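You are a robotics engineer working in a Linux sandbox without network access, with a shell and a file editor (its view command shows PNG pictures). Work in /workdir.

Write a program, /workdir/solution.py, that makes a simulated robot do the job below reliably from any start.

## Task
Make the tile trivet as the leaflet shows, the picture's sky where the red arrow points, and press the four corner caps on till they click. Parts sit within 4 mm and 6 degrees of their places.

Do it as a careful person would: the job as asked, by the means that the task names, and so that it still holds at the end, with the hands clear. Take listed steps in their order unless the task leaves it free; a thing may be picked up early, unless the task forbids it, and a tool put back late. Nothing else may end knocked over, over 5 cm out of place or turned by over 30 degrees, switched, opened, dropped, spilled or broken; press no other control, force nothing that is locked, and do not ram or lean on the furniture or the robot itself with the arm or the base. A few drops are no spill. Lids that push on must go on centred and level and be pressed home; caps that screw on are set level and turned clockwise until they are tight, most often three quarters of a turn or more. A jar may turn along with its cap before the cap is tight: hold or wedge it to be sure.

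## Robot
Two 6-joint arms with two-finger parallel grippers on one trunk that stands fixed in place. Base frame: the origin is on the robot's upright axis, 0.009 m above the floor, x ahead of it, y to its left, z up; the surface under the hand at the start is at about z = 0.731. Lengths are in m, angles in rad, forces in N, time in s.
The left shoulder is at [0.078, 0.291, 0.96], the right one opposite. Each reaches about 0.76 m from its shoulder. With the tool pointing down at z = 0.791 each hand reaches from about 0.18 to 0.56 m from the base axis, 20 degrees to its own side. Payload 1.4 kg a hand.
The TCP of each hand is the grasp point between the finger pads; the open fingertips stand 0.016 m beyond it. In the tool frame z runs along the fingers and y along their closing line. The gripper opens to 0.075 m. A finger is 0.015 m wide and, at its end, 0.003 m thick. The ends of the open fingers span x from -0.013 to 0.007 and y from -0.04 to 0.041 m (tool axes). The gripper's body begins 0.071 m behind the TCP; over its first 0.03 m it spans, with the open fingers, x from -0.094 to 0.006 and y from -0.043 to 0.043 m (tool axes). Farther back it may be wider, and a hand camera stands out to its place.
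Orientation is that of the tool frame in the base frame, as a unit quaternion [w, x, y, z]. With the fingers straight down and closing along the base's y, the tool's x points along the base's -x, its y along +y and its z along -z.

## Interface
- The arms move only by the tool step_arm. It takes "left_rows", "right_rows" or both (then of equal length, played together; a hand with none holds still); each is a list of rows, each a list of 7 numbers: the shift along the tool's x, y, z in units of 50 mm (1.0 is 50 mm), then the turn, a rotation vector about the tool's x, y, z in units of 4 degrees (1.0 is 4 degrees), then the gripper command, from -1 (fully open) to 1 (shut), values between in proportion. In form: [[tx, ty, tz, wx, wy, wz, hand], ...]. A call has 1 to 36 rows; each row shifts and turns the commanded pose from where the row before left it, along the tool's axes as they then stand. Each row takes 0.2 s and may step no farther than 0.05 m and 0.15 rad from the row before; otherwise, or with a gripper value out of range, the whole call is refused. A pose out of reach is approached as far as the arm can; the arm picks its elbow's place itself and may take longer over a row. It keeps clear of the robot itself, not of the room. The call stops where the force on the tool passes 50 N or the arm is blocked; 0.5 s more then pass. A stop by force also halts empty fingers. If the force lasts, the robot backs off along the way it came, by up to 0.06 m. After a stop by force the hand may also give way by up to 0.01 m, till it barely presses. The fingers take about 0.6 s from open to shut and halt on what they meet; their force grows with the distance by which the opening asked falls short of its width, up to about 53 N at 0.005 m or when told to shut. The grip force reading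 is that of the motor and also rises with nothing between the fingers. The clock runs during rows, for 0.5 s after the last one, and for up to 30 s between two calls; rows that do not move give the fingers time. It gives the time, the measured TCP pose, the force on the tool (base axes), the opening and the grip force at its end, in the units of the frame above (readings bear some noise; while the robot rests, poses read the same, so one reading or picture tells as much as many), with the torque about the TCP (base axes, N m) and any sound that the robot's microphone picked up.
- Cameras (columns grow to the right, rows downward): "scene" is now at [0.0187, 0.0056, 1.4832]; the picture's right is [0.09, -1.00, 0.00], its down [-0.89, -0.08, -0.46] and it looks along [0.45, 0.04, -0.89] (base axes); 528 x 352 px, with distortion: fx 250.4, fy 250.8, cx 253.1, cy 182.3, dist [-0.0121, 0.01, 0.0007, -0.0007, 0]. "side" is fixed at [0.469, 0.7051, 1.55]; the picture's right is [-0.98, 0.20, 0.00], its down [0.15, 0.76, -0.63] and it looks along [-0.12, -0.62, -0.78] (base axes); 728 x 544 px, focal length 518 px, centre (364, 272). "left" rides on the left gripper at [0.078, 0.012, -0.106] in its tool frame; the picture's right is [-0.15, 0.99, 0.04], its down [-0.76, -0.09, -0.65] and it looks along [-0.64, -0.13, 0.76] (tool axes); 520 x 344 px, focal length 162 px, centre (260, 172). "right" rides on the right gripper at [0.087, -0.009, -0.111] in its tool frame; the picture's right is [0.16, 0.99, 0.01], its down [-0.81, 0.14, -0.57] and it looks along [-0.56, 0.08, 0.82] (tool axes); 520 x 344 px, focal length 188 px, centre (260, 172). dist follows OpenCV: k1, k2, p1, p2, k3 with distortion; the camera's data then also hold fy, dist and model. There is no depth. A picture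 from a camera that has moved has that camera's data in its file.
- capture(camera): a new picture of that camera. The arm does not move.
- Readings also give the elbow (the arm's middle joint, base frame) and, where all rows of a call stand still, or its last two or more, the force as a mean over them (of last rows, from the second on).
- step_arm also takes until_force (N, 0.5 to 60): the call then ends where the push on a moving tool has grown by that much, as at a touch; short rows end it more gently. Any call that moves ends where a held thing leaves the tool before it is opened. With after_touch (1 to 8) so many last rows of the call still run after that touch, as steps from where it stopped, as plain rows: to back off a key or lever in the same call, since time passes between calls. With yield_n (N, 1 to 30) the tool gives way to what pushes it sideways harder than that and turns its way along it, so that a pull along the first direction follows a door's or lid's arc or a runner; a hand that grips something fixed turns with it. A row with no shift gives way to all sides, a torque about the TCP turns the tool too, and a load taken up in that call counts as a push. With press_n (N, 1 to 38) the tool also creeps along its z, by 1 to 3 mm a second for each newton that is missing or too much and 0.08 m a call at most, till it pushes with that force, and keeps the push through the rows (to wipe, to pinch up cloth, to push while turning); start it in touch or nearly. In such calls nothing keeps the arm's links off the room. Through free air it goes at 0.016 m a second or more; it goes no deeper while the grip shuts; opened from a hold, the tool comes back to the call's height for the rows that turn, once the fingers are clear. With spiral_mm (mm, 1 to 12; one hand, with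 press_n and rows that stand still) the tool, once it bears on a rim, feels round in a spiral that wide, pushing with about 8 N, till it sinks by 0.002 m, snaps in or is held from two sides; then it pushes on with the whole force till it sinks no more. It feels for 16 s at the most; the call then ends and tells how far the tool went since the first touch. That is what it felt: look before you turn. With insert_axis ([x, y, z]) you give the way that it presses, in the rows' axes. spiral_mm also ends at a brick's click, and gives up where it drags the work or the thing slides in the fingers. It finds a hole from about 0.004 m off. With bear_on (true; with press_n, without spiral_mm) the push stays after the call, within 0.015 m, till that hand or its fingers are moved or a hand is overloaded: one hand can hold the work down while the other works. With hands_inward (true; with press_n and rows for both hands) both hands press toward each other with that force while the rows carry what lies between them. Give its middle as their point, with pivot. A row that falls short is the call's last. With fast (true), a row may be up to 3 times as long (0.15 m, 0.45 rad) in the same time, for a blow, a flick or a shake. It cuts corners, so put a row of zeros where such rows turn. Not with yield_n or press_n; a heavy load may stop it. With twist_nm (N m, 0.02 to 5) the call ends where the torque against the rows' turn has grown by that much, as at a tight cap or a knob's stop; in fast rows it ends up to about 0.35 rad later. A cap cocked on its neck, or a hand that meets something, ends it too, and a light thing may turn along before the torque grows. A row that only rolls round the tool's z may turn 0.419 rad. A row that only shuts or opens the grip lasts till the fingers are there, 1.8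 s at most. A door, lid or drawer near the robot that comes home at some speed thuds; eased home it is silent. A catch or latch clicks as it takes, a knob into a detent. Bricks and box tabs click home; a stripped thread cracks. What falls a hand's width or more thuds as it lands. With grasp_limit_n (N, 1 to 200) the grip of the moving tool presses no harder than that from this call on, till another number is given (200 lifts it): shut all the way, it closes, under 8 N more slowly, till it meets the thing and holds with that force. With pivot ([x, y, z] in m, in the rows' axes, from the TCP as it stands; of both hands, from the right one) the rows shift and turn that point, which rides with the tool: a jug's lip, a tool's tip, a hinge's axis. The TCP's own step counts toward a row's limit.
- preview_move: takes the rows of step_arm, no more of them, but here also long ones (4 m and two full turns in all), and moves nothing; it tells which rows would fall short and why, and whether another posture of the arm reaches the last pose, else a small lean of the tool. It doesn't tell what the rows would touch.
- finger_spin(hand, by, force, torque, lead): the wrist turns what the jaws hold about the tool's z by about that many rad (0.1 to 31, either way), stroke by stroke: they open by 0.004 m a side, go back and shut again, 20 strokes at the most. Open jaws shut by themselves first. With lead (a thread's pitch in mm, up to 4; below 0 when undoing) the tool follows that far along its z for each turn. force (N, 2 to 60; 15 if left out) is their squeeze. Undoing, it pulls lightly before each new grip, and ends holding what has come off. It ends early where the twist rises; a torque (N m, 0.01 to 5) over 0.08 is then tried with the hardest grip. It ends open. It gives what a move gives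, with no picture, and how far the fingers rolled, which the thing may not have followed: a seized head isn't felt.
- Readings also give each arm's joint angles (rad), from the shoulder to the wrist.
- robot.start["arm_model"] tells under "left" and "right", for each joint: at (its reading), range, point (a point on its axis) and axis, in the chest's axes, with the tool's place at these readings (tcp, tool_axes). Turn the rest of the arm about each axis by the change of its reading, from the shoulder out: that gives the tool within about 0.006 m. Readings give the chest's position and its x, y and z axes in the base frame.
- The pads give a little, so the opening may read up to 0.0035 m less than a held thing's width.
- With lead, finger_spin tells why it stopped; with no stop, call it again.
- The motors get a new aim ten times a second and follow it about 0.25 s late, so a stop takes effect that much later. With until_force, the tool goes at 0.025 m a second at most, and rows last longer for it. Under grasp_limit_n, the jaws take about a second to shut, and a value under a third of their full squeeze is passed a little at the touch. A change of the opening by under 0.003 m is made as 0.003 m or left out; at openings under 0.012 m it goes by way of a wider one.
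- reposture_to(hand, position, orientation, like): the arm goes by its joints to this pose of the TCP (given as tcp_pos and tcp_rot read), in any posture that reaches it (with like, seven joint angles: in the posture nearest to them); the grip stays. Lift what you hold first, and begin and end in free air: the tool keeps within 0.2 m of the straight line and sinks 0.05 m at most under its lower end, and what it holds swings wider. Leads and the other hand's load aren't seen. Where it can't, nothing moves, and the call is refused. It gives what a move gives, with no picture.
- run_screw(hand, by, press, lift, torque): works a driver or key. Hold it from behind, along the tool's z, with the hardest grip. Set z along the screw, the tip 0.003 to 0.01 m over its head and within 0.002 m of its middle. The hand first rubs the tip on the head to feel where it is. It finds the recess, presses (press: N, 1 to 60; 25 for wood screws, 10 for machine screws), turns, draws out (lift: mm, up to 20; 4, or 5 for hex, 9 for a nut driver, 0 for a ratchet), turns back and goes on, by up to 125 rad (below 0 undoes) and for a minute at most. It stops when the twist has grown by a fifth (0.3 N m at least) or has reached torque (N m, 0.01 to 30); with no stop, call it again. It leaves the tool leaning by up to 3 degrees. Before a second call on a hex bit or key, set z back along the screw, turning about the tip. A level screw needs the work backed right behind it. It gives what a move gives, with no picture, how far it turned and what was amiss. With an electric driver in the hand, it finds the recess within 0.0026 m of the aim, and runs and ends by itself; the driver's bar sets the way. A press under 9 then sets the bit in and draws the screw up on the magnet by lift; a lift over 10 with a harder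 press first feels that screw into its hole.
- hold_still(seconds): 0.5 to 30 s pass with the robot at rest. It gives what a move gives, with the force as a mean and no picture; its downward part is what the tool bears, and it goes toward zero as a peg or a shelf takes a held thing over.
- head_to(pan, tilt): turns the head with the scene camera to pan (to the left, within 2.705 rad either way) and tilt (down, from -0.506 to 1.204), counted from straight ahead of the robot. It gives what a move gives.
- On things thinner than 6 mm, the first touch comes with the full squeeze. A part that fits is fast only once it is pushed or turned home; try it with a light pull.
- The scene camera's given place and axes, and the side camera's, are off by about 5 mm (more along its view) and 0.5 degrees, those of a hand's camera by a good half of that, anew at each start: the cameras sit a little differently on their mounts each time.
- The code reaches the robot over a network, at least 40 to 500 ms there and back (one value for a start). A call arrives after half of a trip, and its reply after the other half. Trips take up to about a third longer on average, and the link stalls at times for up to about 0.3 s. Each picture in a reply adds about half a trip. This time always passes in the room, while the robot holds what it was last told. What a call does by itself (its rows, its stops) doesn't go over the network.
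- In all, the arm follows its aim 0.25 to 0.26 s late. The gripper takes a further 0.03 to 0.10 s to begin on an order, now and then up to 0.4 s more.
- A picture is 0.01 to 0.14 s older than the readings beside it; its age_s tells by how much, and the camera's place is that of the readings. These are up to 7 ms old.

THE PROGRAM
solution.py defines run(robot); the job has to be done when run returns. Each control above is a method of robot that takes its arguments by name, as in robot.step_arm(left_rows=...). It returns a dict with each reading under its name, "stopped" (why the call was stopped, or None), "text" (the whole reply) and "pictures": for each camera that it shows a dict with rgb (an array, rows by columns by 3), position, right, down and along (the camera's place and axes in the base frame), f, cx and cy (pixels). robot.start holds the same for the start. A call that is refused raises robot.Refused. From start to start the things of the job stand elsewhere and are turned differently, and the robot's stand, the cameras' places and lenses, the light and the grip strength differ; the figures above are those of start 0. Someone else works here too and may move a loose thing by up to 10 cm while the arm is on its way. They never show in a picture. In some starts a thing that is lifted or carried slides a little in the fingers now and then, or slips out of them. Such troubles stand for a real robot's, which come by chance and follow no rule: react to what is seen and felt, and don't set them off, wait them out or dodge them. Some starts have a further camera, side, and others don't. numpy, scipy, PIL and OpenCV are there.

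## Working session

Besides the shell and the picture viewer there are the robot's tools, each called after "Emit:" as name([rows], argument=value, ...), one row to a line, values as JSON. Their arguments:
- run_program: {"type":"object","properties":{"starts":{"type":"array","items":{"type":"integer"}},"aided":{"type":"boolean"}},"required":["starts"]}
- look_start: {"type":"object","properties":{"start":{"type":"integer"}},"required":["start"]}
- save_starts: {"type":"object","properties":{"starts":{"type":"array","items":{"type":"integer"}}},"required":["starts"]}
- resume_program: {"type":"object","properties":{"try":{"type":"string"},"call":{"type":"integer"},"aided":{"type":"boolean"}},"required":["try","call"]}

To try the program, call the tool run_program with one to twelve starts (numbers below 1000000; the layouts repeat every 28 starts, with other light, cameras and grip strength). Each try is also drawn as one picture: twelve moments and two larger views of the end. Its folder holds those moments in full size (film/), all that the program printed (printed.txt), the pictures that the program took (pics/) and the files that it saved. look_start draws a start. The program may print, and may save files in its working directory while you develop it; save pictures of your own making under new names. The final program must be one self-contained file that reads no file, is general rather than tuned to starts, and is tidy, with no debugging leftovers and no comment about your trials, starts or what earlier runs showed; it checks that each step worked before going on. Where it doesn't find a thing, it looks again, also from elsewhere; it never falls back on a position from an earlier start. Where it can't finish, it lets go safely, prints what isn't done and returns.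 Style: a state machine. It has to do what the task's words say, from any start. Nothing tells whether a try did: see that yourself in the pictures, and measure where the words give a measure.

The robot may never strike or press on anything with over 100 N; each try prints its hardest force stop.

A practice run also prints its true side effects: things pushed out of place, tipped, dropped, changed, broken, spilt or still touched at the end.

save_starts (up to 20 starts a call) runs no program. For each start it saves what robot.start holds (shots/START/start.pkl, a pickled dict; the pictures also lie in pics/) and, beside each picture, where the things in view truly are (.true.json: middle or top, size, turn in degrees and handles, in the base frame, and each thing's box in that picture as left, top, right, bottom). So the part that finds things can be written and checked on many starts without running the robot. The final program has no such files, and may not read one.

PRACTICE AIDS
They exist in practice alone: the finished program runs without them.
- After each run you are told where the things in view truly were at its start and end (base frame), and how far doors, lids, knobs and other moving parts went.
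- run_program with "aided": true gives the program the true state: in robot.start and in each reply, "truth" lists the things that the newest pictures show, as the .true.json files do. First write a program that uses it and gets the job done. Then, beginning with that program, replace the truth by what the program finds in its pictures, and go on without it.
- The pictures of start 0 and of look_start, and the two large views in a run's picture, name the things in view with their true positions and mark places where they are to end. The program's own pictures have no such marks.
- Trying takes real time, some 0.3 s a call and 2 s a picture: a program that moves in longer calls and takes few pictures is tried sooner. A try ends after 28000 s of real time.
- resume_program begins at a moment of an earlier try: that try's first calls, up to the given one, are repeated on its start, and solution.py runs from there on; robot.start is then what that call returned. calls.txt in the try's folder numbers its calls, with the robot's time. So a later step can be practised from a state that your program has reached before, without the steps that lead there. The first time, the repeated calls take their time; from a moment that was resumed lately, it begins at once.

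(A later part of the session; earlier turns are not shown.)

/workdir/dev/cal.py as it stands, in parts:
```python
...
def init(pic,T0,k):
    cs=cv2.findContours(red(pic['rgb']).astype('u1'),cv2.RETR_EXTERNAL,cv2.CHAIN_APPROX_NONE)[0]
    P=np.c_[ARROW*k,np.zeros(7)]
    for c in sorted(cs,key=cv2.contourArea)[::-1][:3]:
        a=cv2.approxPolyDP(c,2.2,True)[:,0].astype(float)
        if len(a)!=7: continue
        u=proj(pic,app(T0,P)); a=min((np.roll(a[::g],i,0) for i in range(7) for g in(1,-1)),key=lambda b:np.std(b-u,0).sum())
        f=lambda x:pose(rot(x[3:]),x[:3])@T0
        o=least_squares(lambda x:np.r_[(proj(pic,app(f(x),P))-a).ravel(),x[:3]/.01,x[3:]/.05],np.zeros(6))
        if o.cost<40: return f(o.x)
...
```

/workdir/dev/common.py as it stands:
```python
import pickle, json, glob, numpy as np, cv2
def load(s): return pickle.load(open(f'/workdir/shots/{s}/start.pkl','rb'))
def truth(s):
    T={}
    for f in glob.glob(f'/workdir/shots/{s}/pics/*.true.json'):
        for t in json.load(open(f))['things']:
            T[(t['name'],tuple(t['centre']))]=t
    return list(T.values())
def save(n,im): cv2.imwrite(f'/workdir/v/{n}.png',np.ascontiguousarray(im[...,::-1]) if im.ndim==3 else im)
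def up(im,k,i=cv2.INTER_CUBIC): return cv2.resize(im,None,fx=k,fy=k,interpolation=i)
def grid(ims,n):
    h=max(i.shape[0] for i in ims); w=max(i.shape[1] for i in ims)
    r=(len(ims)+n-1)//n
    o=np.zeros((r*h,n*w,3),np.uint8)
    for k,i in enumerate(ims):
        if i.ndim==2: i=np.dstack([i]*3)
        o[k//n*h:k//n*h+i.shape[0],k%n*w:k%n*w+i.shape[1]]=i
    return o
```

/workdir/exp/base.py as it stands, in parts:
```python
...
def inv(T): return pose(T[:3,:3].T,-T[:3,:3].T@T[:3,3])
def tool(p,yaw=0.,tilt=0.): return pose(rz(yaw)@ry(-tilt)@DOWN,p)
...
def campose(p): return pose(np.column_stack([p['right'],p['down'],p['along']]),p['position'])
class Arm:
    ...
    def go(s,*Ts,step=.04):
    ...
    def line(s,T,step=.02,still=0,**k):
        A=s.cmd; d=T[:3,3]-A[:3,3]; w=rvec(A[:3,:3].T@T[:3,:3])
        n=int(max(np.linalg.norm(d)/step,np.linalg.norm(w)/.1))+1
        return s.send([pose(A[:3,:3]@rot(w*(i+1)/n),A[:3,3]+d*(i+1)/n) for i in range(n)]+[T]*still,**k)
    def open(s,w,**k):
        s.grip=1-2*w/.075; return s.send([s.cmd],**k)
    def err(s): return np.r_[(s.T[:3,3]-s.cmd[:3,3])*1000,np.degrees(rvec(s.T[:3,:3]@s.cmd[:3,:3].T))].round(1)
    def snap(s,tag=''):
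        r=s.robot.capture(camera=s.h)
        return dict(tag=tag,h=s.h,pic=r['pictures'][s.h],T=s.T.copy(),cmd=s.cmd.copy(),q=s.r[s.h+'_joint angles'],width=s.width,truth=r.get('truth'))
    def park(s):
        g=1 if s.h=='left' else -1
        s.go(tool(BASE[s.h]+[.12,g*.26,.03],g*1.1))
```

View /workdir/start0/pics/000_side.png

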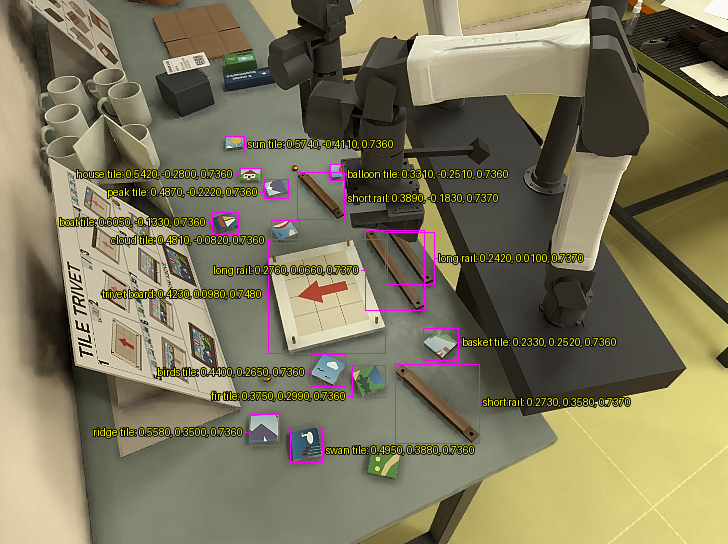

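```bash
cd /workdir/dev && cat > t1.py <<'E'
from common import *
ims=[]
for st in (0,10,21):
    d=pickle.load(open(f'../runs/004_start{st}/d.pkl','rb'))
    print(d['scene'][0].keys() if isinstance(d['scene'][0],dict) else type(d['scene'][0]))
    for s in d['scene'][:2]:
        p=s if 'rgb' in s else s['pictures']['scene']
        print({k:v for k,v in p.items() if k!='rgb'})
        ims.append(up(p['rgb'],1.8))
save('a',grid(ims,2))
d=pickle.load(open(f'../runs/007_start21/d.pkl','rb'))
S=[s for s in d['snaps'] if s['tag'] in('leaf','card','cap','sun tile','boat tile')]
print([s['tag'] for s in S])
save('b',grid([s['pic']['rgb'] for s in S],3))
E
python t1.py
```

```text
dict_keys(['position', 'right', 'down', 'along', 'f', 'cx', 'cy', 'fy', 'dist', 'model', 'age_s', 'rgb'])
{'position': array([2.5500e-02, 1.0000e-04, 1.4897e+00]), 'right': array([ 0.0017, -1.    ,  0.    ]), 'down': array([-0.8422, -0.0015, -0.5392]), 'along': array([ 0.5392,  0.0009, -0.8422]), 'f': 250.4, 'cx': 253.1, 'cy': 182.3, 'fy': 250.8, 'dist': array([-0.0121,  0.01  ,  0.0007, -0.0007,  0.    ]), 'model': 'radial', 'age_s': 0.042}
{'position': array([0.0168, 0.0342, 1.4897]), 'right': array([ 0.4795, -0.8776,  0.    ]), 'down': array([-0.739 , -0.4038, -0.5392]), 'along': array([ 0.4732,  0.2586, -0.8422]), 'f': 250.4, 'cx': 253.1, 'cy': 182.3, 'fy': 250.8, 'dist': array([-0.0121,  0.01  ,  0.0007, -0.0007,  0.    ]), 'model': 'radial', 'age_s': 0.046}
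dict_keys(['position', 'right', 'down', 'along', 'f', 'cx', 'cy', 'fy', 'dist', 'model', 'age_s', 'rgb'])
{'position': array([ 2.5700e-02, -1.0000e-04,  1.4899e+00]), 'right': array([-5.e-04, -1.e+00,  0.e+00]), 'down': array([-8.409e-01,  4.000e-04, -5.411e-01]), 'along': array([ 5.411e-01, -3.000e-04, -8.409e-01]), 'f': 222.3, 'cx': 260.6, 'cy': 180.4, 'fy': 221.4, 'dist': array([-0.0815,  0.022 , -0.0018, -0.0003,  0.    ]), 'model': 'radial', 'age_s': 0.038}
{'position': array([0.0169, 0.0343, 1.4899]), 'right': array([ 0.479 , -0.8778,  0.    ]), 'down': array([-0.7382, -0.4028, -0.5412]), 'along': array([ 0.475 ,  0.2592, -0.8409]), 'f': 222.3, 'cx': 260.6, 'cy': 180.4, 'fy': 221.4, 'dist': array([-0.0815,  0.022 , -0.0018, -0.0003,  0.    ]), 'model': 'radial', 'age_s': 0.023}
dict_keys(['position', 'right', 'down', 'along', 'f', 'cx', 'cy', 'fy', 'dist', 'model', 'age_s', 'rgb'])
{'position': array([0.0256, 0.    , 1.4898]), 'right': array([ 0.0012, -1.    ,  0.    ]), 'down': array([-0.8414, -0.001 , -0.5404]), 'along': array([ 5.404e-01,  6.000e-04, -8.414e-01]), 'f': 211.5, 'cx': 264.5, 'cy': 171.2, 'fy': 212.0, 'dist': array([-0.0644,  0.0279, -0.0003,  0.0017,  0.    ]), 'model': 'radial', 'age_s': 0.076}
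{'position': array([0.0169, 0.0341, 1.4898]), 'right': array([ 0.4773, -0.8787,  0.    ]), 'down': array([-0.7393, -0.4016, -0.5404]), 'along': array([ 0.4749,  0.258 , -0.8414]), 'f': 211.5, 'cx': 264.5, 'cy': 171.2, 'fy': 212.0, 'dist': array([-0.0644,  0.0279, -0.0003,  0.0017,  0.    ]), 'model': 'radial', 'age_s': 0.091}
['leaf', 'leaf', 'leaf', 'leaf', 'boat tile', 'boat tile', 'sun tile', 'sun tile', 'card', 'cap', 'cap', 'cap']
```

View /workdir/v/a.png

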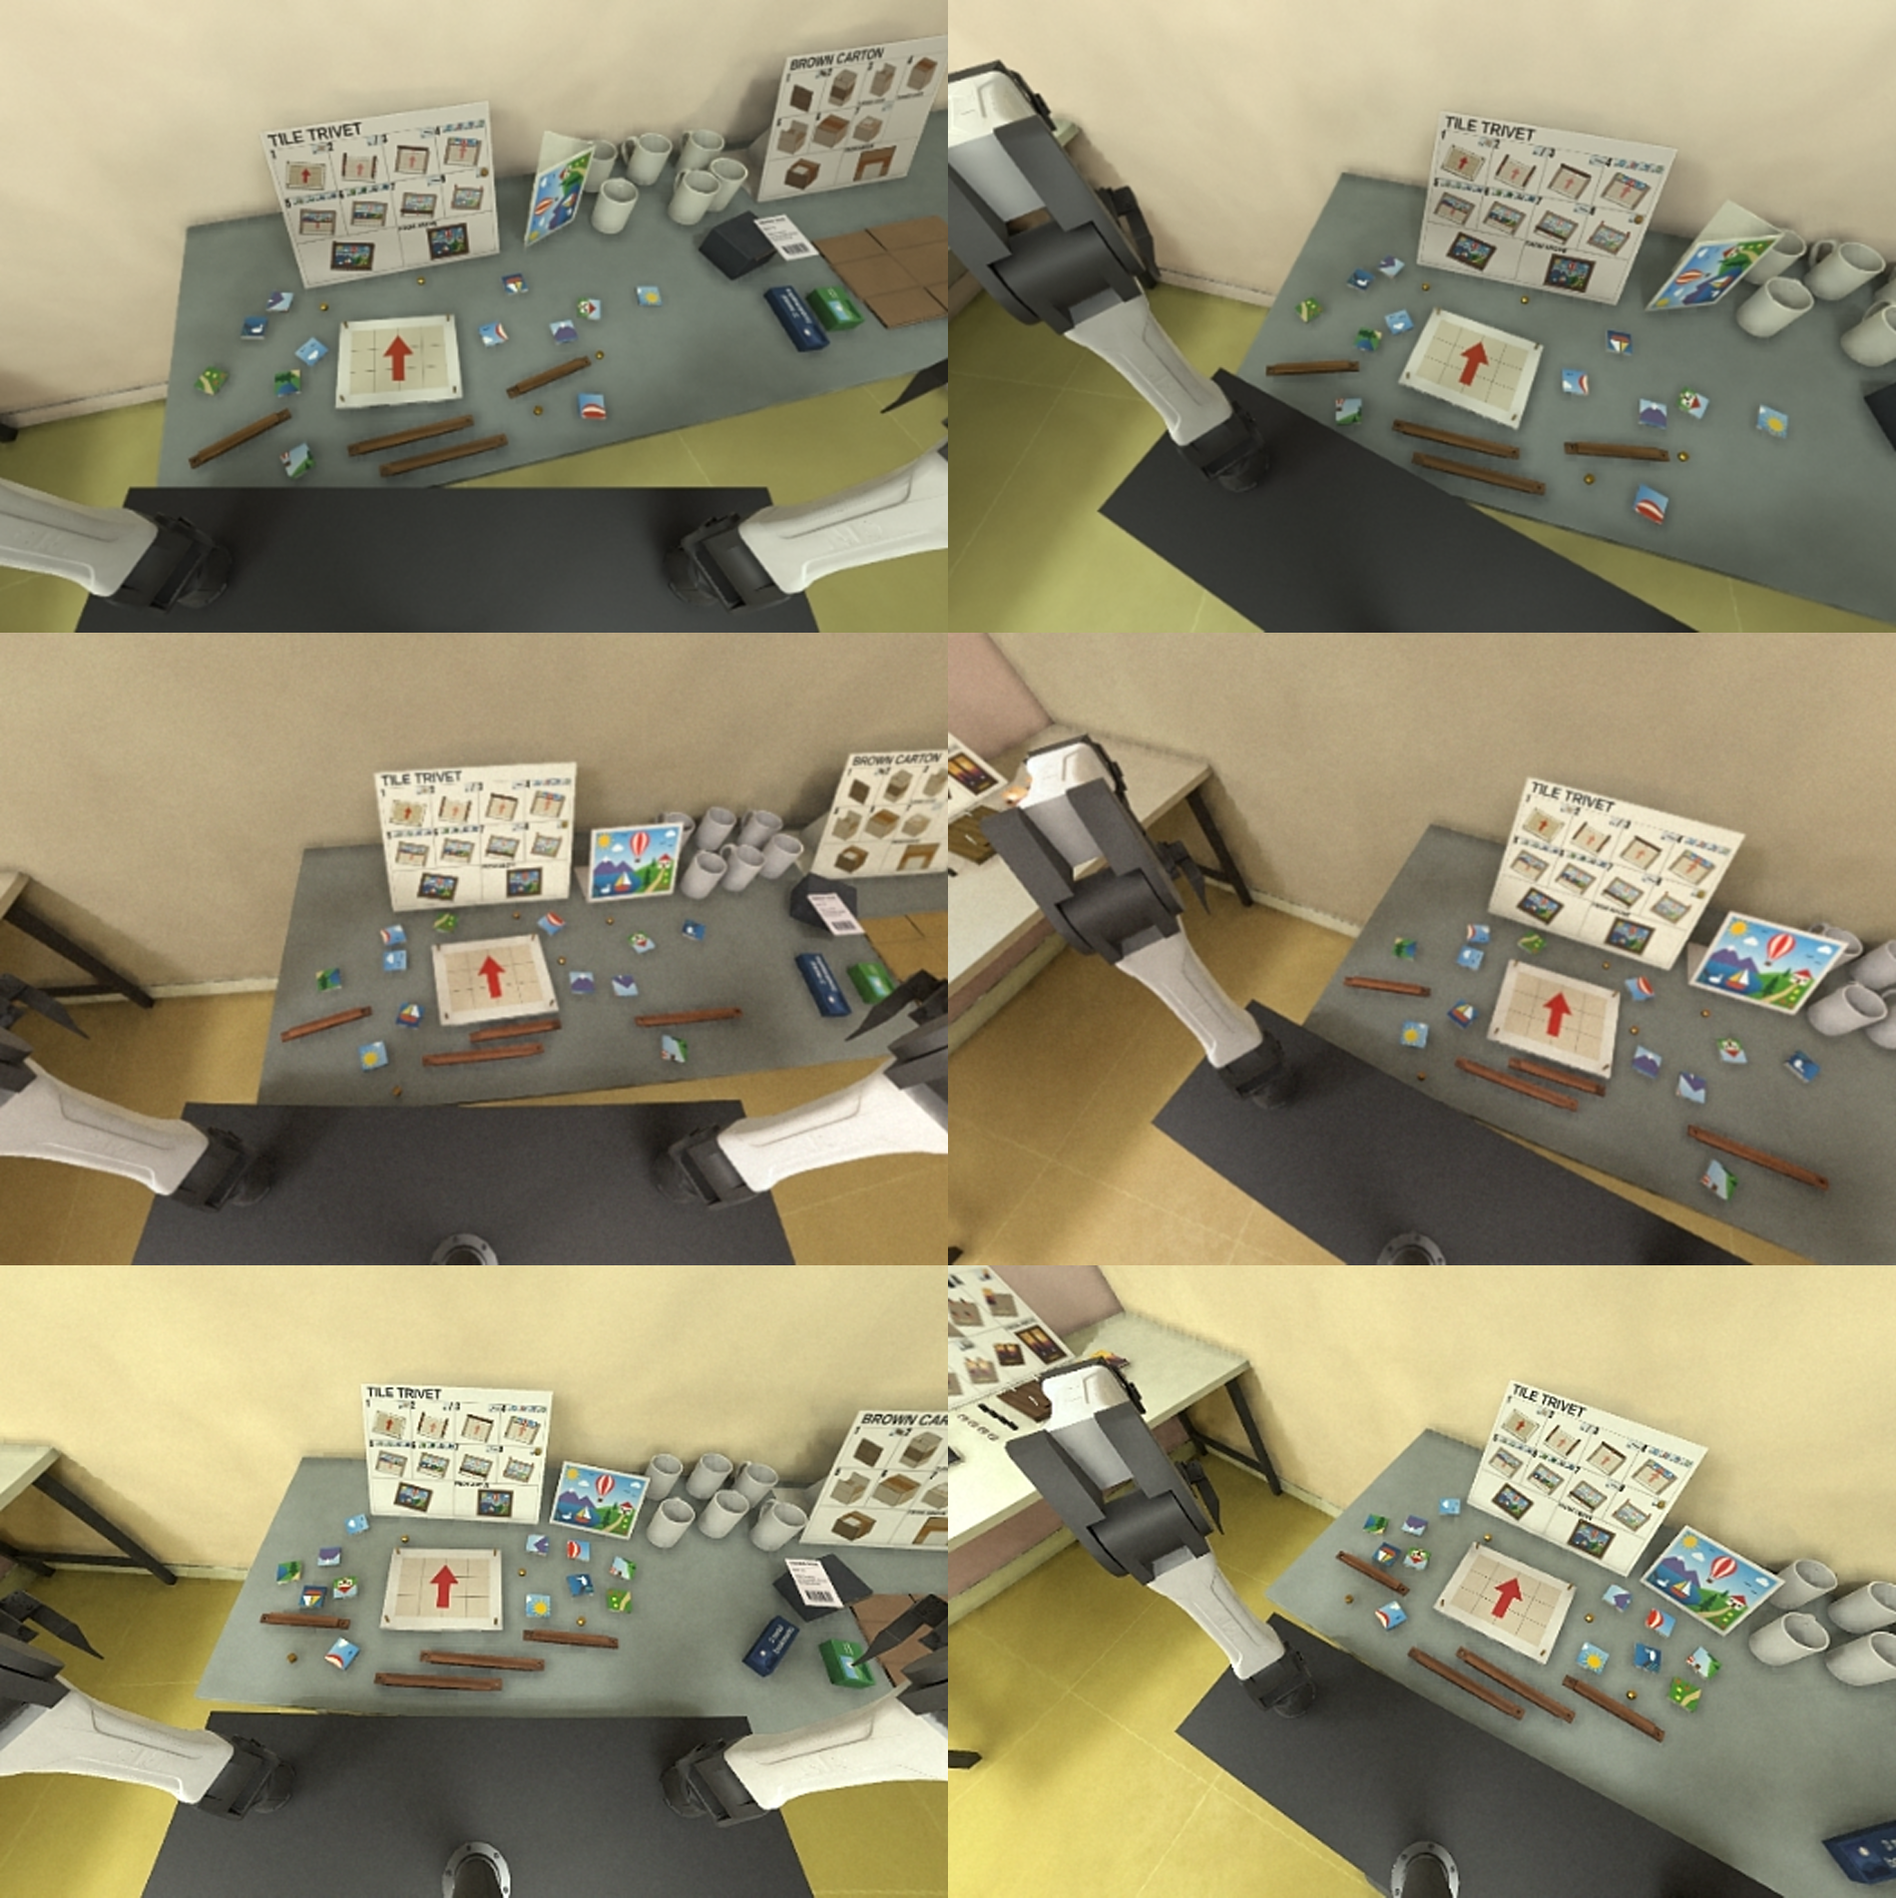

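View /workdir/v/b.png

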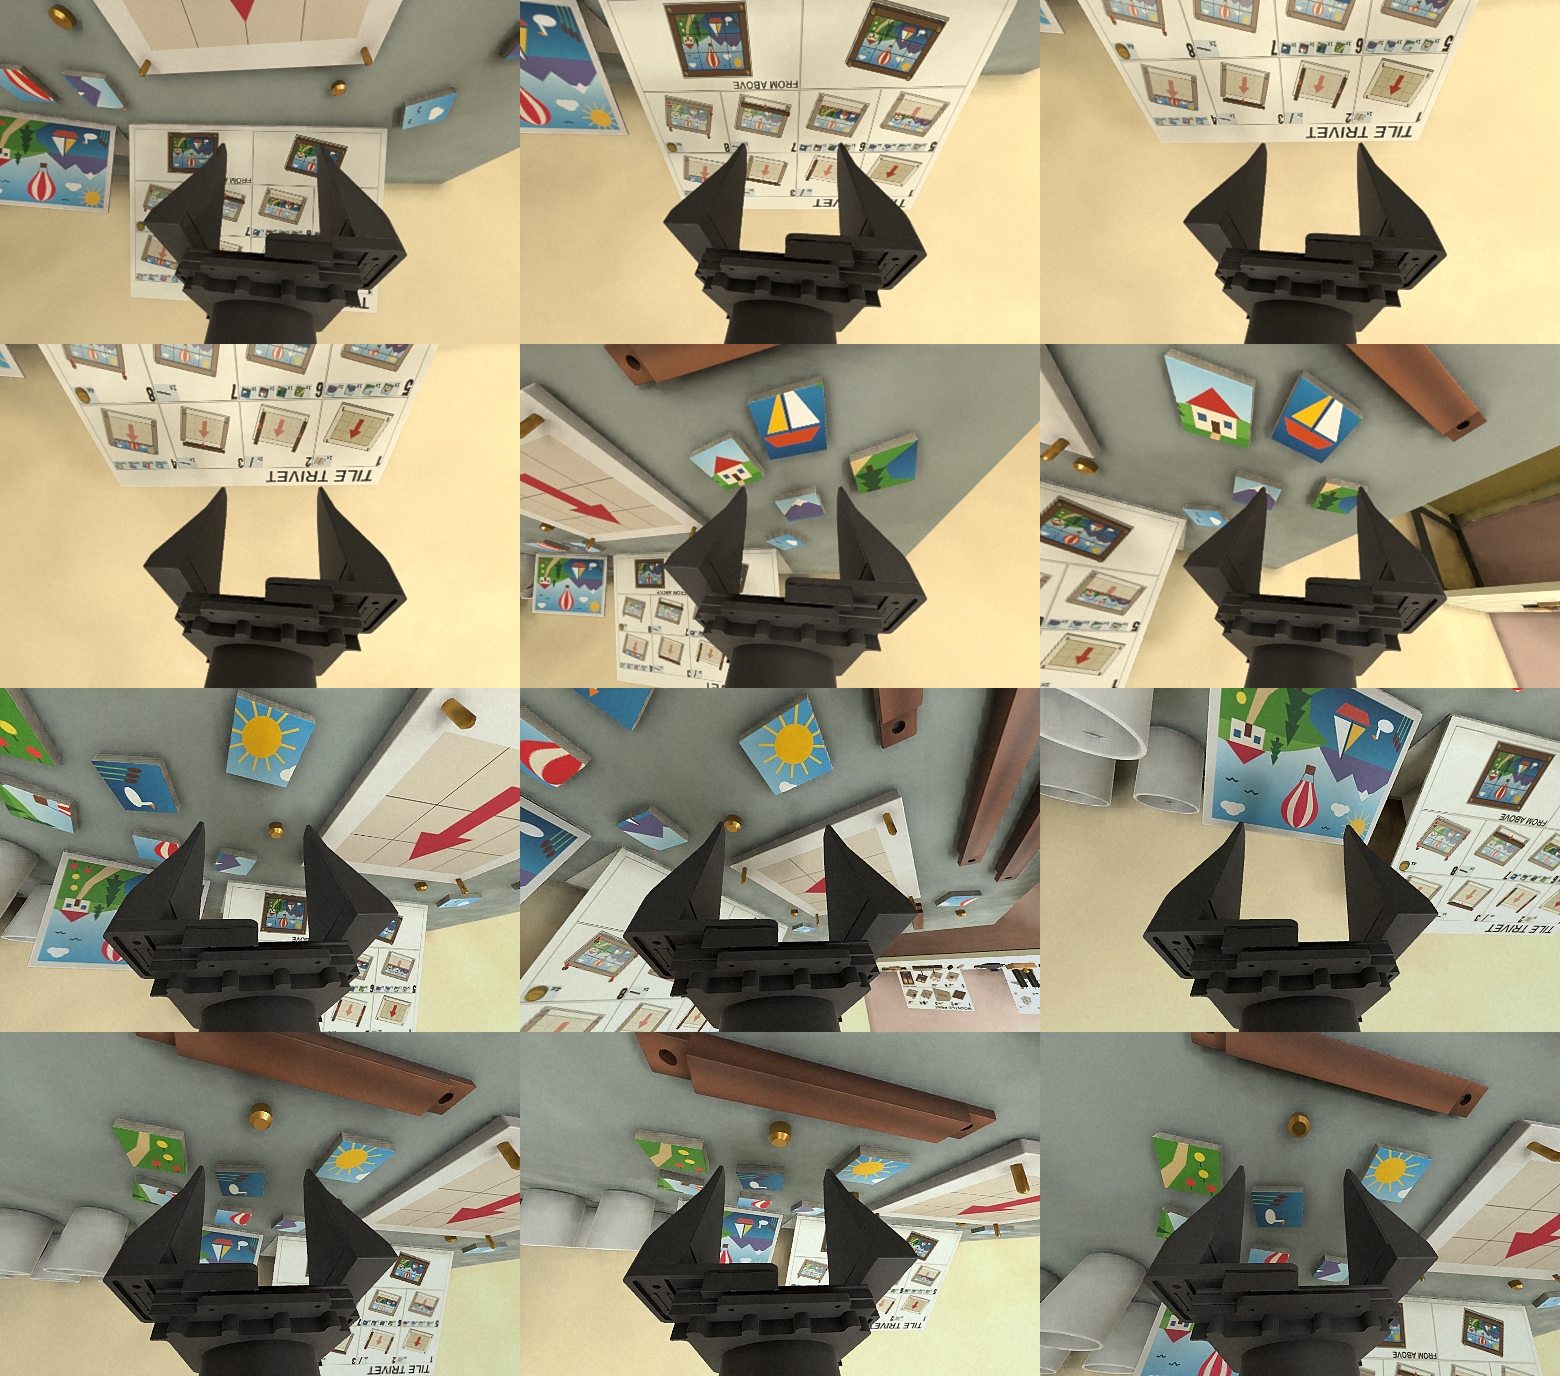

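```bash
cd /workdir/dev && cat > t2.py <<'E'
from common import *
exec(open('/workdir/exp/base.py').read())
ims=[]
def back(p,u,z):
    r=campose(p)[:3,:3]@[(u[0]-p['cx'])/p['f'],(u[1]-p['cy'])/p['f'],1]
    return p['position']+r*(z-p['position'][2])/r[2]
def crop(p,P,w=.025):
    c=inv(campose(p))@np.r_[P,1]
    if c[2]<.03: return
    u=c[:2]/c[2]*p['f']+[p['cx'],p['cy']]
    h,ww=p['rgb'].shape[:2]
    if not(0<u[0]<ww and 0<u[1]<h): return
    n=int(2*w/c[2]*p['f'])+2
    return cv2.resize(cv2.getRectSubPix(p['rgb'],(n,n),tuple(u)),(200,200),interpolation=cv2.INTER_CUBIC)
for st,u in ((10,(398/1.8,(1093-634)/1.8)),(21,(293/1.8,(1661-1268)/1.8))):
    d=pickle.load(open(f'../runs/004_start{st}/d.pkl','rb'))
    P=back(d['scene'][0],u,d['truth'][0]['foot_top_z'][0]+.006); print(P)
    pics=d['scene'][:2]+list(load(st)['pictures'].values())
    ims+=[c for c in (crop(p,P,.03) for p in pics) if c is not None]
    S=[s['pic'] for s in d['snaps'] if s['h']=='left']
    if st==21: S+=[s['pic'] for s in pickle.load(open(f'../runs/007_start21/d.pkl','rb'))['snaps']]
    S.sort(key=lambda p:np.linalg.norm(p['position']-P))
    ims+=[c for c in (crop(p,P,.06) for p in S) if c is not None][:6]
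save('a',grid(ims,7))
E
python t2.py
```

```text
[0.2144 0.1292 0.745 ]
[0.2977 0.3717 0.747 ]
```

View /workdir/v/a.png

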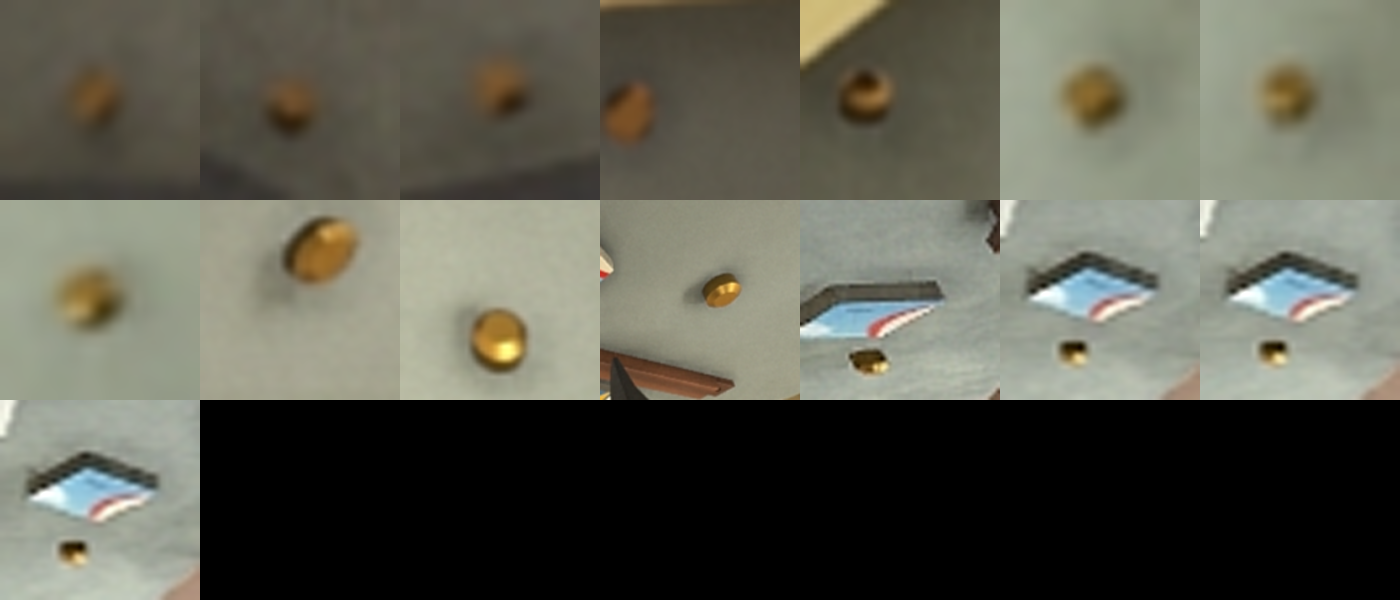

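```bash
cd /workdir && cat > exp/e4.py <<'E'
def run(robot):
    A={h:Arm(robot,h) for h in ('left','right')}; L=A['left']; R=A['right']
    tr=robot.start['truth']; b=tr[0]; zt=b['foot_top_z'][0]
    c=np.array(b['centre']); c[2]=zt
    def say(a,tag): print(tag,(a.cmd[:3,3]*1000).round(1),a.err(),a.F,a.r['stopped'])
    R.park(); a=L; a.open(0)
    p=c+[-.01,.155,.05]
    a.go(tool(p+[0,0,.05])); a.line(tool(p)); a.line(tool(p-[0,0,.06]),step=.003,until_force=3); say(a,'touch')
    a.cmd=a.T.copy(); p=a.T[:3,3]+[0,0,.004]; a.line(tool(p))
    for i in range(5):
        p[1]-=.02; a.line(tool(p),step=.005); say(a,'push'); print([t['centre'] for t in a.snap()['truth'] if 'board' in t['name']])
    a.line(tool(a.T[:3,3]+[0,.02,0])); a.line(tool(a.T[:3,3]+[0,0,.15]))
E
cat exp/base.py exp/e4.py > solution.py
```

```text
(no output)
```

Emit:
run_program(starts=[21], aided=true)

```text
start 21: the program ran to its end; ended at 27 s after 18 calls; force stops 0; side effects: none; picture: runs/008_start21/film.png
truly, at the start (base frame, m): trivet board middle [0.463, 0.075, 0.76], turned -91.0 degrees; short rail middle [0.378, 0.373, 0.749], turned -93.0 degrees; long rail middle [0.25, 0.076, 0.749], turned -92.0 degrees; short rail middle [0.343, -0.194, 0.749], turned -95.0 degrees; long rail middle [0.294, -0.009, 0.749], turned -94.0 degrees; sun tile middle [0.42, -0.132, 0.747], turned 84.0 degrees; cloud tile middle [0.306, 0.275, 0.747], turned 152.0 degrees; balloon tile middle [0.571, -0.242, 0.747], turned -99.0 degrees; birds tile middle [0.645, 0.305, 0.747], turned 24.0 degrees; peak tile middle [0.546, 0.353, 0.747], turned 96.0 degrees; ridge tile middle [0.588, -0.144, 0.747], turned -11.0 degrees; basket tile middle [0.519, -0.339,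 0.747], turned -25.0 degrees; house tile middle [0.462, 0.299, 0.747], turned 100.0 degrees; swan tile middle [0.474, -0.232, 0.747], turned 6.0 degrees; boat tile middle [0.438, 0.368, 0.747], turned 88.0 degrees; fir tile middle [0.502, 0.44, 0.747], turned -78.0 degrees
truly, at the end (base frame, m): trivet board middle [0.482, 0.116, 0.76], turned -92.0 degrees; short rail middle [0.378, 0.373, 0.749], turned -93.0 degrees; long rail middle [0.25, 0.076, 0.749], turned -92.0 degrees; short rail middle [0.343, -0.194, 0.749], turned -95.0 degrees; long rail middle [0.294, -0.009, 0.749], turned -94.0 degrees; sun tile middle [0.42, -0.132, 0.747], turned 84.0 degrees; cloud tile middle [0.306, 0.275, 0.747], turned 152.0 degrees; balloon tile middle [0.571, -0.242, 0.747], turned -99.0 degrees; birds tile middle [0.645, 0.305, 0.747], turned 24.0 degrees; peak tile middle [0.546, 0.353, 0.747], turned 96.0 degrees; ridge tile middle [0.588, -0.144, 0.747], turned -11.0 degrees; basket tile middle [0.519, -0.339, 0.747], turned -25.0 degrees; house tile middle [0.462, 0.299, 0.747], turned 100.0 degrees; swan tile middle [0.474, -0.232, 0.747], turned 6.0 degrees; boat tile middle [0.438, 0.368, 0.747], turned 88.0 degrees; fir tile middle [0.502, 0.44, 0.747], turned -78.0 degrees
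STOP stopped in row 10 (left hand): the force on the tool changed by as much as was asked; the commanded pose now lies on the row's line, as far along as the tool got
touch [453. 230. 731.] [ 1.  -0.6 41.4 -0.1 -0.5  0.2] [0.1 0.6 0.6] stopped in row 10 (left hand): the force on the tool changed by as much as was asked; the commanded pose now lies on the row's line, as far along as the tool got
push [454.  209.4 776.4] [-0.8  2.1  0.8  0.1  0.3 -0.2] [-0.6  0.1  0.6] None
[[0.482, 0.116, 0.76]]
push [454.  189.4 776.4] [-0.3  1.7  0.1  0.1  0.5 -0.3] [-1.1  0.3  0.1] None
[[0.482, 0.116, 0.76]]
push [454.  169.4 776.4] [-0.1  2.1  0.2  0.1  0.5 -0.2] [-3.   1.   0.8] None
[[0.482, 0.116, 0.76]]
push [454.  149.4 776.4] [-0.9  2.2  0.3  0.1  0.5 -0.3] [-1.3 -0.2  1.2] None
[[0.482, 0.116, 0.76]]
push [454.  129.4 776.4] [-0.5  2.2  0.1  0.1  0.5 -0.3] [-0.9  1.4 -0.2] None
[[0.482, 0.116, 0.76]]
```

```bash
cd /workdir && python - <<'E'
s=open('exp/e4.py').read()
s=s.replace("a.go(tool(p+[0,0,.05])); a.line(tool(p)); a.line","a.go(tool(p+[0,0,.05])); a.line(tool(p)); robot.hold_still(seconds=2); c=np.array(a.snap()['truth'][0]['centre']); c[2]=zt; p=c+[-.01,.145,.05]; a.line(tool(p)); a.line")
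s=s.replace("for i in range(5)","for i in range(7)")
open('exp/e4.py','w').write(s)
E
cat exp/base.py exp/e4.py > solution.py
```

```text
(no output)
```

Emit:
run_program(starts=[21], aided=true)

```text
start 21: the program ran to its end; ended at 37 s after 25 calls; force stops 0; side effects: none; picture: runs/009_start21/film.png
truly, at the start (base frame, m): trivet board middle [0.463, 0.075, 0.76], turned -91.0 degrees; short rail middle [0.378, 0.373, 0.749], turned -93.0 degrees; long rail middle [0.25, 0.076, 0.749], turned -92.0 degrees; short rail middle [0.343, -0.194, 0.749], turned -95.0 degrees; long rail middle [0.294, -0.009, 0.749], turned -94.0 degrees; sun tile middle [0.42, -0.132, 0.747], turned 84.0 degrees; cloud tile middle [0.306, 0.275, 0.747], turned 152.0 degrees; balloon tile middle [0.571, -0.242, 0.747], turned -99.0 degrees; birds tile middle [0.645, 0.305, 0.747], turned 24.0 degrees; peak tile middle [0.546, 0.353, 0.747], turned 96.0 degrees; ridge tile middle [0.588, -0.144, 0.747], turned -11.0 degrees; basket tile middle [0.519, -0.339, 0.747], turned -25.0 degrees; house tile middle [0.462, 0.299, 0.747], turned 100.0 degrees; swan tile middle [0.474, -0.232, 0.747], turned 6.0 degrees; boat tile middle [0.438, 0.368, 0.747], turned 88.0 degrees; fir tile middle [0.502, 0.44, 0.747], turned -78.0 degrees
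truly, at the end (base frame, m): trivet board middle [0.465, -0.013, 0.76], turned -89.0 degrees; short rail middle [0.378, 0.373, 0.749], turned -93.0 degrees; long rail middle [0.25, 0.076, 0.749], turned -92.0 degrees; short rail middle [0.342, -0.206, 0.749], turned -96.0 degrees; long rail middle [0.294, -0.009, 0.749], turned -94.0 degrees; sun tile middle [0.421, -0.167, 0.747], turned 91.0 degrees; cloud tile middle [0.306, 0.275, 0.747], turned 152.0 degrees; balloon tile middle [0.571, -0.242, 0.747], turned -99.0 degrees; birds tile middle [0.645, 0.305, 0.747], turned 24.0 degrees; peak tile middle [0.546, 0.353, 0.747], turned 96.0 degrees; ridge tile middle [0.594, -0.146, 0.747], turned -13.0 degrees; basket tile middle [0.519, -0.339, 0.747], turned -25.0 degrees; house tile middle [0.462, 0.299, 0.747], turned 100.0 degrees; swan tile middle [0.474, -0.232, 0.747], turned 6.0 degrees; boat tile middle [0.438, 0.368, 0.747], turned 88.0 degrees; fir tile middle [0.502, 0.44, 0.747], turned -78.0 degrees
STOP stopped in row 15 (left hand): the force on the tool changed by as much as was asked; the commanded pose now lies on the row's line, as far along as the tool got
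touch [453. 220. 731.] [ 0.9  0.8 28.   0.  -0.3  0.1] [ 0.1 -0.3  0.8] stopped in row 15 (left hand): the force on the tool changed by as much as was asked; the commanded pose now lies on the row's line, as far along as the tool got
push [453.9 200.8 763. ] [-0.1  4.1 -0.2  0.2 -0.   0. ] [-0.1  1.2 -0.6] None
[[0.463, 0.075, 0.76]]
push [453.9 180.8 763. ] [-1.2 15.5  1.8  2.6  0.3  0. ] [-0.4  2.9  3.7] None
[[0.463, 0.068, 0.76]]
push [453.9 160.8 763. ] [-2.1 20.7  3.3  3.9  0.7  0.1] [-3.1  4.5  3. ] None
[[0.463, 0.055, 0.76]]
push [453.9 140.8 763. ] [-2.  24.5  6.   4.7  0.7  0. ] [0.7 2.8 2.2] None
[[0.464, 0.039, 0.76]]
push [453.9 120.8 763. ] [-2.3 27.8  7.5  5.2  0.8  0. ] [-0.2  6.1  6.3] None
[[0.464, 0.023, 0.76]]
push [453.9 100.8 763. ] [-2.1 28.9  8.2  5.5  0.9  0. ] [-0.7  3.8  4.2] None
[[0.465, 0.005, 0.76]]
push [453.9  80.8 763. ] [-2.2 30.7  8.1  6.   1.   0. ] [-1.3  5.5  2.9] None
[[0.465, -0.013, 0.76]]
```

```bash
cd /workdir && cut -c1-170 runs/007_start21/log.txt | awk 'NR<=40 && (NR%8>=1 && NR%8<=4) || NR>40' ; ls runs/007_start21/pics | wc -l; ls runs/004_start21/pics | wc -l; ls runs/007_start21/pics | head -12; head -5 runs/007_start21/calls.txt; cd dev; python - <<'E'
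from common import *
for s in (0,28,1,29,2,30,3,31,5,11):
    T=truth(s); d={}
    for t in T: d.setdefault(t['name'].split()[-1] if 'tile' in t['name'] else t['name'],set()).add(tuple(t['size']))
    print(s,{k:v for k,v in d.items() if k in('tile','trivet board','long rail','short rail')})
E
```

```text
tiny
    0.6  0.6  0.6  0.6  0.6  0.5  0.5  0.5  0.5  0.5  0.5  0.5  0.5  0.5  0.5  0.4
    1.3  1.3  1.3  1.3  1.3  1.3  1.3  1.3  1.3  1.3  1.3  1.3  1.3  1.3  1.3  1.3
    2.3  2.3  2.3  2.3  2.3  2.3  2.3  2.3  2.3  2.3  2.3  2.3  2.3  2.3  2.3  2.3
0.2
    0.4  0.4  0.4  0.4  0.4  0.5  0.2  0.2  0.2  0.2  0.2  0.2  0.2  0.2  0.2  0.2
    1.0  1.2  1.0  1.2  1.0  0.8  0.5  0.7  0.5  0.7  0.5  0.7  0.5  0.7  0.5  0.7
    2.2  2.3  2.3  2.3  2.3  2.7  2.5  2.5  2.5  2.5  2.5  2.5  2.5  2.5  2.5  2.4
1
    0.3  0.2  0.4  0.3  0.5  0.1  0.4  0.3  0.4  0.0  0.3  0.2  0.3 -0.1  0.1  0.2  0.8  0.2  0.6  0.3
    0.1  0.9  0.1  0.9  0.1  0.4 -0.1  0.7 -0.1  0.2 -0.2  0.6 -0.2  0.4 -0.3  0.5  0.6 -0.0 -0.2  0.3
    2.5  2.4  2.5  2.3  2.5  2.3  2.5  2.3  2.5  2.2  2.4  2.3  2.4  2.3  2.0  1.4  2.2  2.1  2.0  1.5
5
    0.5  0.7  1.1  1.0  1.4  0.8  0.5  0.5  0.7  1.0  1.1  1.0  1.2  0.6  1.4  0.3  0.8  1.0  0.3  0.4
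   -0.2  0.3 -0.2 -0.0 -0.0  0.7 -0.3 -0.3  0.6 -0.5 -0.7 -0.2 -0.1  0.6 -0.2 -0.1  0.1 -0.5 -0.1 -0.6
    2.6  1.6  3.0  2.8  3.3  2.6  2.1  2.6  2.0  2.8  3.0  2.8  2.8  2.3  3.5  2.5  2.9  2.9  2.4  2.3
slow
    0.1  0.4  1.0  1.0  1.1  1.1  1.4  1.7  1.5  1.2  0.7  1.2
   -0.0 -0.2  0.4  0.1 -0.4 -0.3 -0.7 -0.7 -0.7 -0.8 -0.4 -0.6
    1.8  2.0  2.7  1.4  1.4  1.6  1.2  1.2  0.4 -0.2 -2.1 -1.2
above [433.  75. 783.] [ 1.9 -0.9 -1.6 -0.1 -0.5  0.3] [-0.9 -0.2  1. ] None
down [433.  75. 781.] [ 1.2 -0.7 -1.2 -0.1 -0.5  0.3] [-0.1 -0.6 -0.7] None
down [433.  75. 779.] [ 1.1 -0.4 -1.7 -0.1 -0.5  0.3] [ 0.1 -0.5 -0.2] None
down [433.  75. 777.] [ 1.2 -0.6 -1.8 -0.1 -0.5  0.3] [-0.9  0.3  1. ] None
down [433.  75. 775.] [ 1.4 -0.8 -1.1 -0.1 -0.5  0.3] [0.4 0.5 1.7] None
down [433.  75. 773.] [ 1.5 -0.9  0.8 -0.1 -0.5  0.3] [-0.8  0.   1.2] None
down [433.  75. 771.] [ 1.7 -0.6  2.7 -0.1 -0.5  0.3] [ 0.  -1.   3.2] None
down [433.  75. 769.] [ 1.6 -0.8  4.6 -0.1 -0.5  0.3] [ 1.2 -1.1  3.1] None
down [433.  75. 767.] [ 1.5 -0.9  6.4 -0.1 -0.5  0.3] [-0.6 -0.3  3.5] None
down [433.  75. 765.] [ 1.5 -0.9  8.4 -0.1 -0.5  0.3] [-1.5  0.8  3.9] None
down [433.  75. 763.] [ 1.3 -0.9 10.3 -0.1 -0.5  0.3] [0.2 1.2 5.1] None
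down [433.  75. 761.] [ 1.3 -0.8 12.2 -0.1 -0.5  0.2] [-0.3  0.7  5.7] None
down [433.  75. 759.] [ 1.3 -0.8 14.1 -0.1 -0.5  0.2] [-0.9  1.   5.4] None
down [433.  75. 757.] [ 1.5 -0.5 16.1 -0.1 -0.5  0.2] [-0.5  1.4  7.2] None
down [433.  75. 755.] [ 1.4 -0.8 17.9 -0.1 -0.5  0.2] [-1.2  1.8  8.8] None
up [433.  75. 788.] [ -3.7   1.8 -12.2   0.5   0.8   0.1] [-2.   0.8 -0.2] None
until2 [433.  75. 738.] [ 0.3 -0.2 36.3  0.  -0.1  0.1] [-0.2  0.  -0.2] stopped in row 5 (left hand): the force on the tool changed by as much as was asked; the commande

still [433.3  74.8 774.3] [ 0.   0.  -0.1  0.   0.   0. ] [ 0.5  0.6 -0.1] None
up [433.  75. 788.] [-2.9  1.8 -5.5  0.3  0.6  0.1] [-0.3 -0.1 -0.9] None
until4 [433.  75. 738.] [-0.3 -0.3 35.7 -0.1 -0.1  0.1] [-2.1  0.9  0.9] stopped in row 10 (left hand): the force on the tool changed by as much as was asked; the command
time_s: 280.0
left_tcp_pos: [0.4327, 0.0747, 0.7737]
left_tcp_rot: [0.001, -0.001, 1.0, -0.001]
left_contact_force: [-2.1, 0.9, 0.9]
left_wrist_torque: [0.0, -0.03, -0.01]
left_width: 0.02
left_grip_f
still [432.7  74.7 773.7] [ 0.4  0.4  0.2 -0.  -0.1  0.1] [-0.5 -0.3  1.1] None
up [433.  75. 788.] [-2.8  1.6 -5.8  0.6  0.9 -0.2] [-2.9  1.8  0.2] None
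until8 [433.  75. 738.] [-0.2 -0.1 36.   0.1  0.2 -0.2] [1.  0.1 3.2] stopped in row 13 (left hand): the force on the tool changed by as much as was asked; the commanded 

still [432.8  74.9 774. ] [ 0.   0.3  0.   0.1 -0.  -0. ] [-0.1  0.5  2.9] None
up [433.  75. 788.] [-0.9  0.1 -5.3  0.3  0.3  0.2] [ 2.9 -2.6 -1.2] None
press [433.  75. 772.] [ 1.6 -0.9  0.3 -0.2 -0.5  0.3] [-0.7  0.4 10.8] None
time_s: 292.4
left_tcp_pos: [0.4346, 0.0741, 0.7723]
left_tcp_rot: [0.004, -0.003, 1.0, -0.002]
left_contact_force: [-0.7, 0.4, 10.8]
left_mean force: [-1.08, 1.09, 7.44]
left_wrist_torque: [-0.07, 0.08, 0.02]
left_width: 0.0198
left_grip_force: 0.1
left_joint angles: [0.496, 0.979, 0.0, 1.213, 0.93
drag [414.6  74.1 772.3] [17.8 -1.   0.2 -1.1 -3.1 -0.2] [ 3.1  1.9 14. ] None
{'name': 'trivet board', 'centre': [0.463, 0.075, 0.76], 'size': [0.256, 0.205, 0.038], 'yaw': -91.0, 'tilt': 0, 'foot_top_z': [0.741, 0.779]}
up [432.4  73.1 822.5] [-18.8   6.4 -39.8   2.3   4.2   0.1] [ 1.8 -1.5 -1.6] None
118
194
000_left.json
000_left.png
000_right.json
000_right.png
000_scene.json
000_scene.png
000_side.json
000_side.png
004_left.json
004_left.png
110_left.json
110_left.png
1 3.7 s step_arm
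2 6.4 s step_arm
3 6.7 s capture
4 7.9 s step_arm
5 8.9 s step_arm
0 {'trivet board': {(0.225, 0.18, 0.033)}, 'short rail': {(0.173, 0.019, 0.013)}, 'long rail': {(0.217, 0.019, 0.013)}, 'tile': {(0.044, 0.044, 0.009)}}
28 {'trivet board': {(0.225, 0.18, 0.033)}, 'short rail': {(0.173, 0.019, 0.013)}, 'long rail': {(0.217, 0.019, 0.013)}, 'tile': {(0.044, 0.044, 0.009)}}
1 {'trivet board': {(0.246, 0.197, 0.037)}, 'short rail': {(0.189, 0.02, 0.014)}, 'long rail': {(0.238, 0.02, 0.014)}, 'tile': {(0.049, 0.049, 0.01)}}
29 {'trivet board': {(0.246, 0.197, 0.037)}, 'short rail': {(0.189, 0.02, 0.014)}, 'long rail': {(0.238, 0.02, 0.014)}, 'tile': {(0.049, 0.049, 0.01)}}
2 {'trivet board': {(0.249, 0.2, 0.037)}, 'short rail': {(0.191, 0.021, 0.014)}, 'long rail': {(0.241, 0.021, 0.014)}, 'tile': {(0.049, 0.049, 0.01)}}
30 {'trivet board': {(0.249, 0.2, 0.037)}, 'short rail': {(0.191, 0.021, 0.014)}, 'long rail': {(0.241, 0.021, 0.014)}, 'tile': {(0.049, 0.049, 0.01)}}
3 {'trivet board': {(0.231, 0.185, 0.034)}, 'short rail': {(0.177, 0.019, 0.013)}, 'long rail': {(0.223, 0.019, 0.013)}, 'tile': {(0.046, 0.046, 0.01)}}
31 {'trivet board': {(0.231, 0.185, 0.034)}, 'short rail': {(0.177, 0.019, 0.013)}, 'long rail': {(0.223, 0.019, 0.013)}, 'tile': {(0.046, 0.046, 0.01)}}
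5 {'trivet board': {(0.262, 0.21, 0.039)}, 'short rail': {(0.201, 0.022, 0.015)}, 'long rail': {(0.253, 0.022, 0.015)}, 'tile': {(0.052, 0.052, 0.011)}}
11 {'trivet board': {(0.248, 0.199, 0.037)}, 'short rail': {(0.191, 0.02, 0.014)}, 'long rail': {(0.24, 0.02, 0.014)}, 'tile': {(0.049, 0.049, 0.01)}}
```

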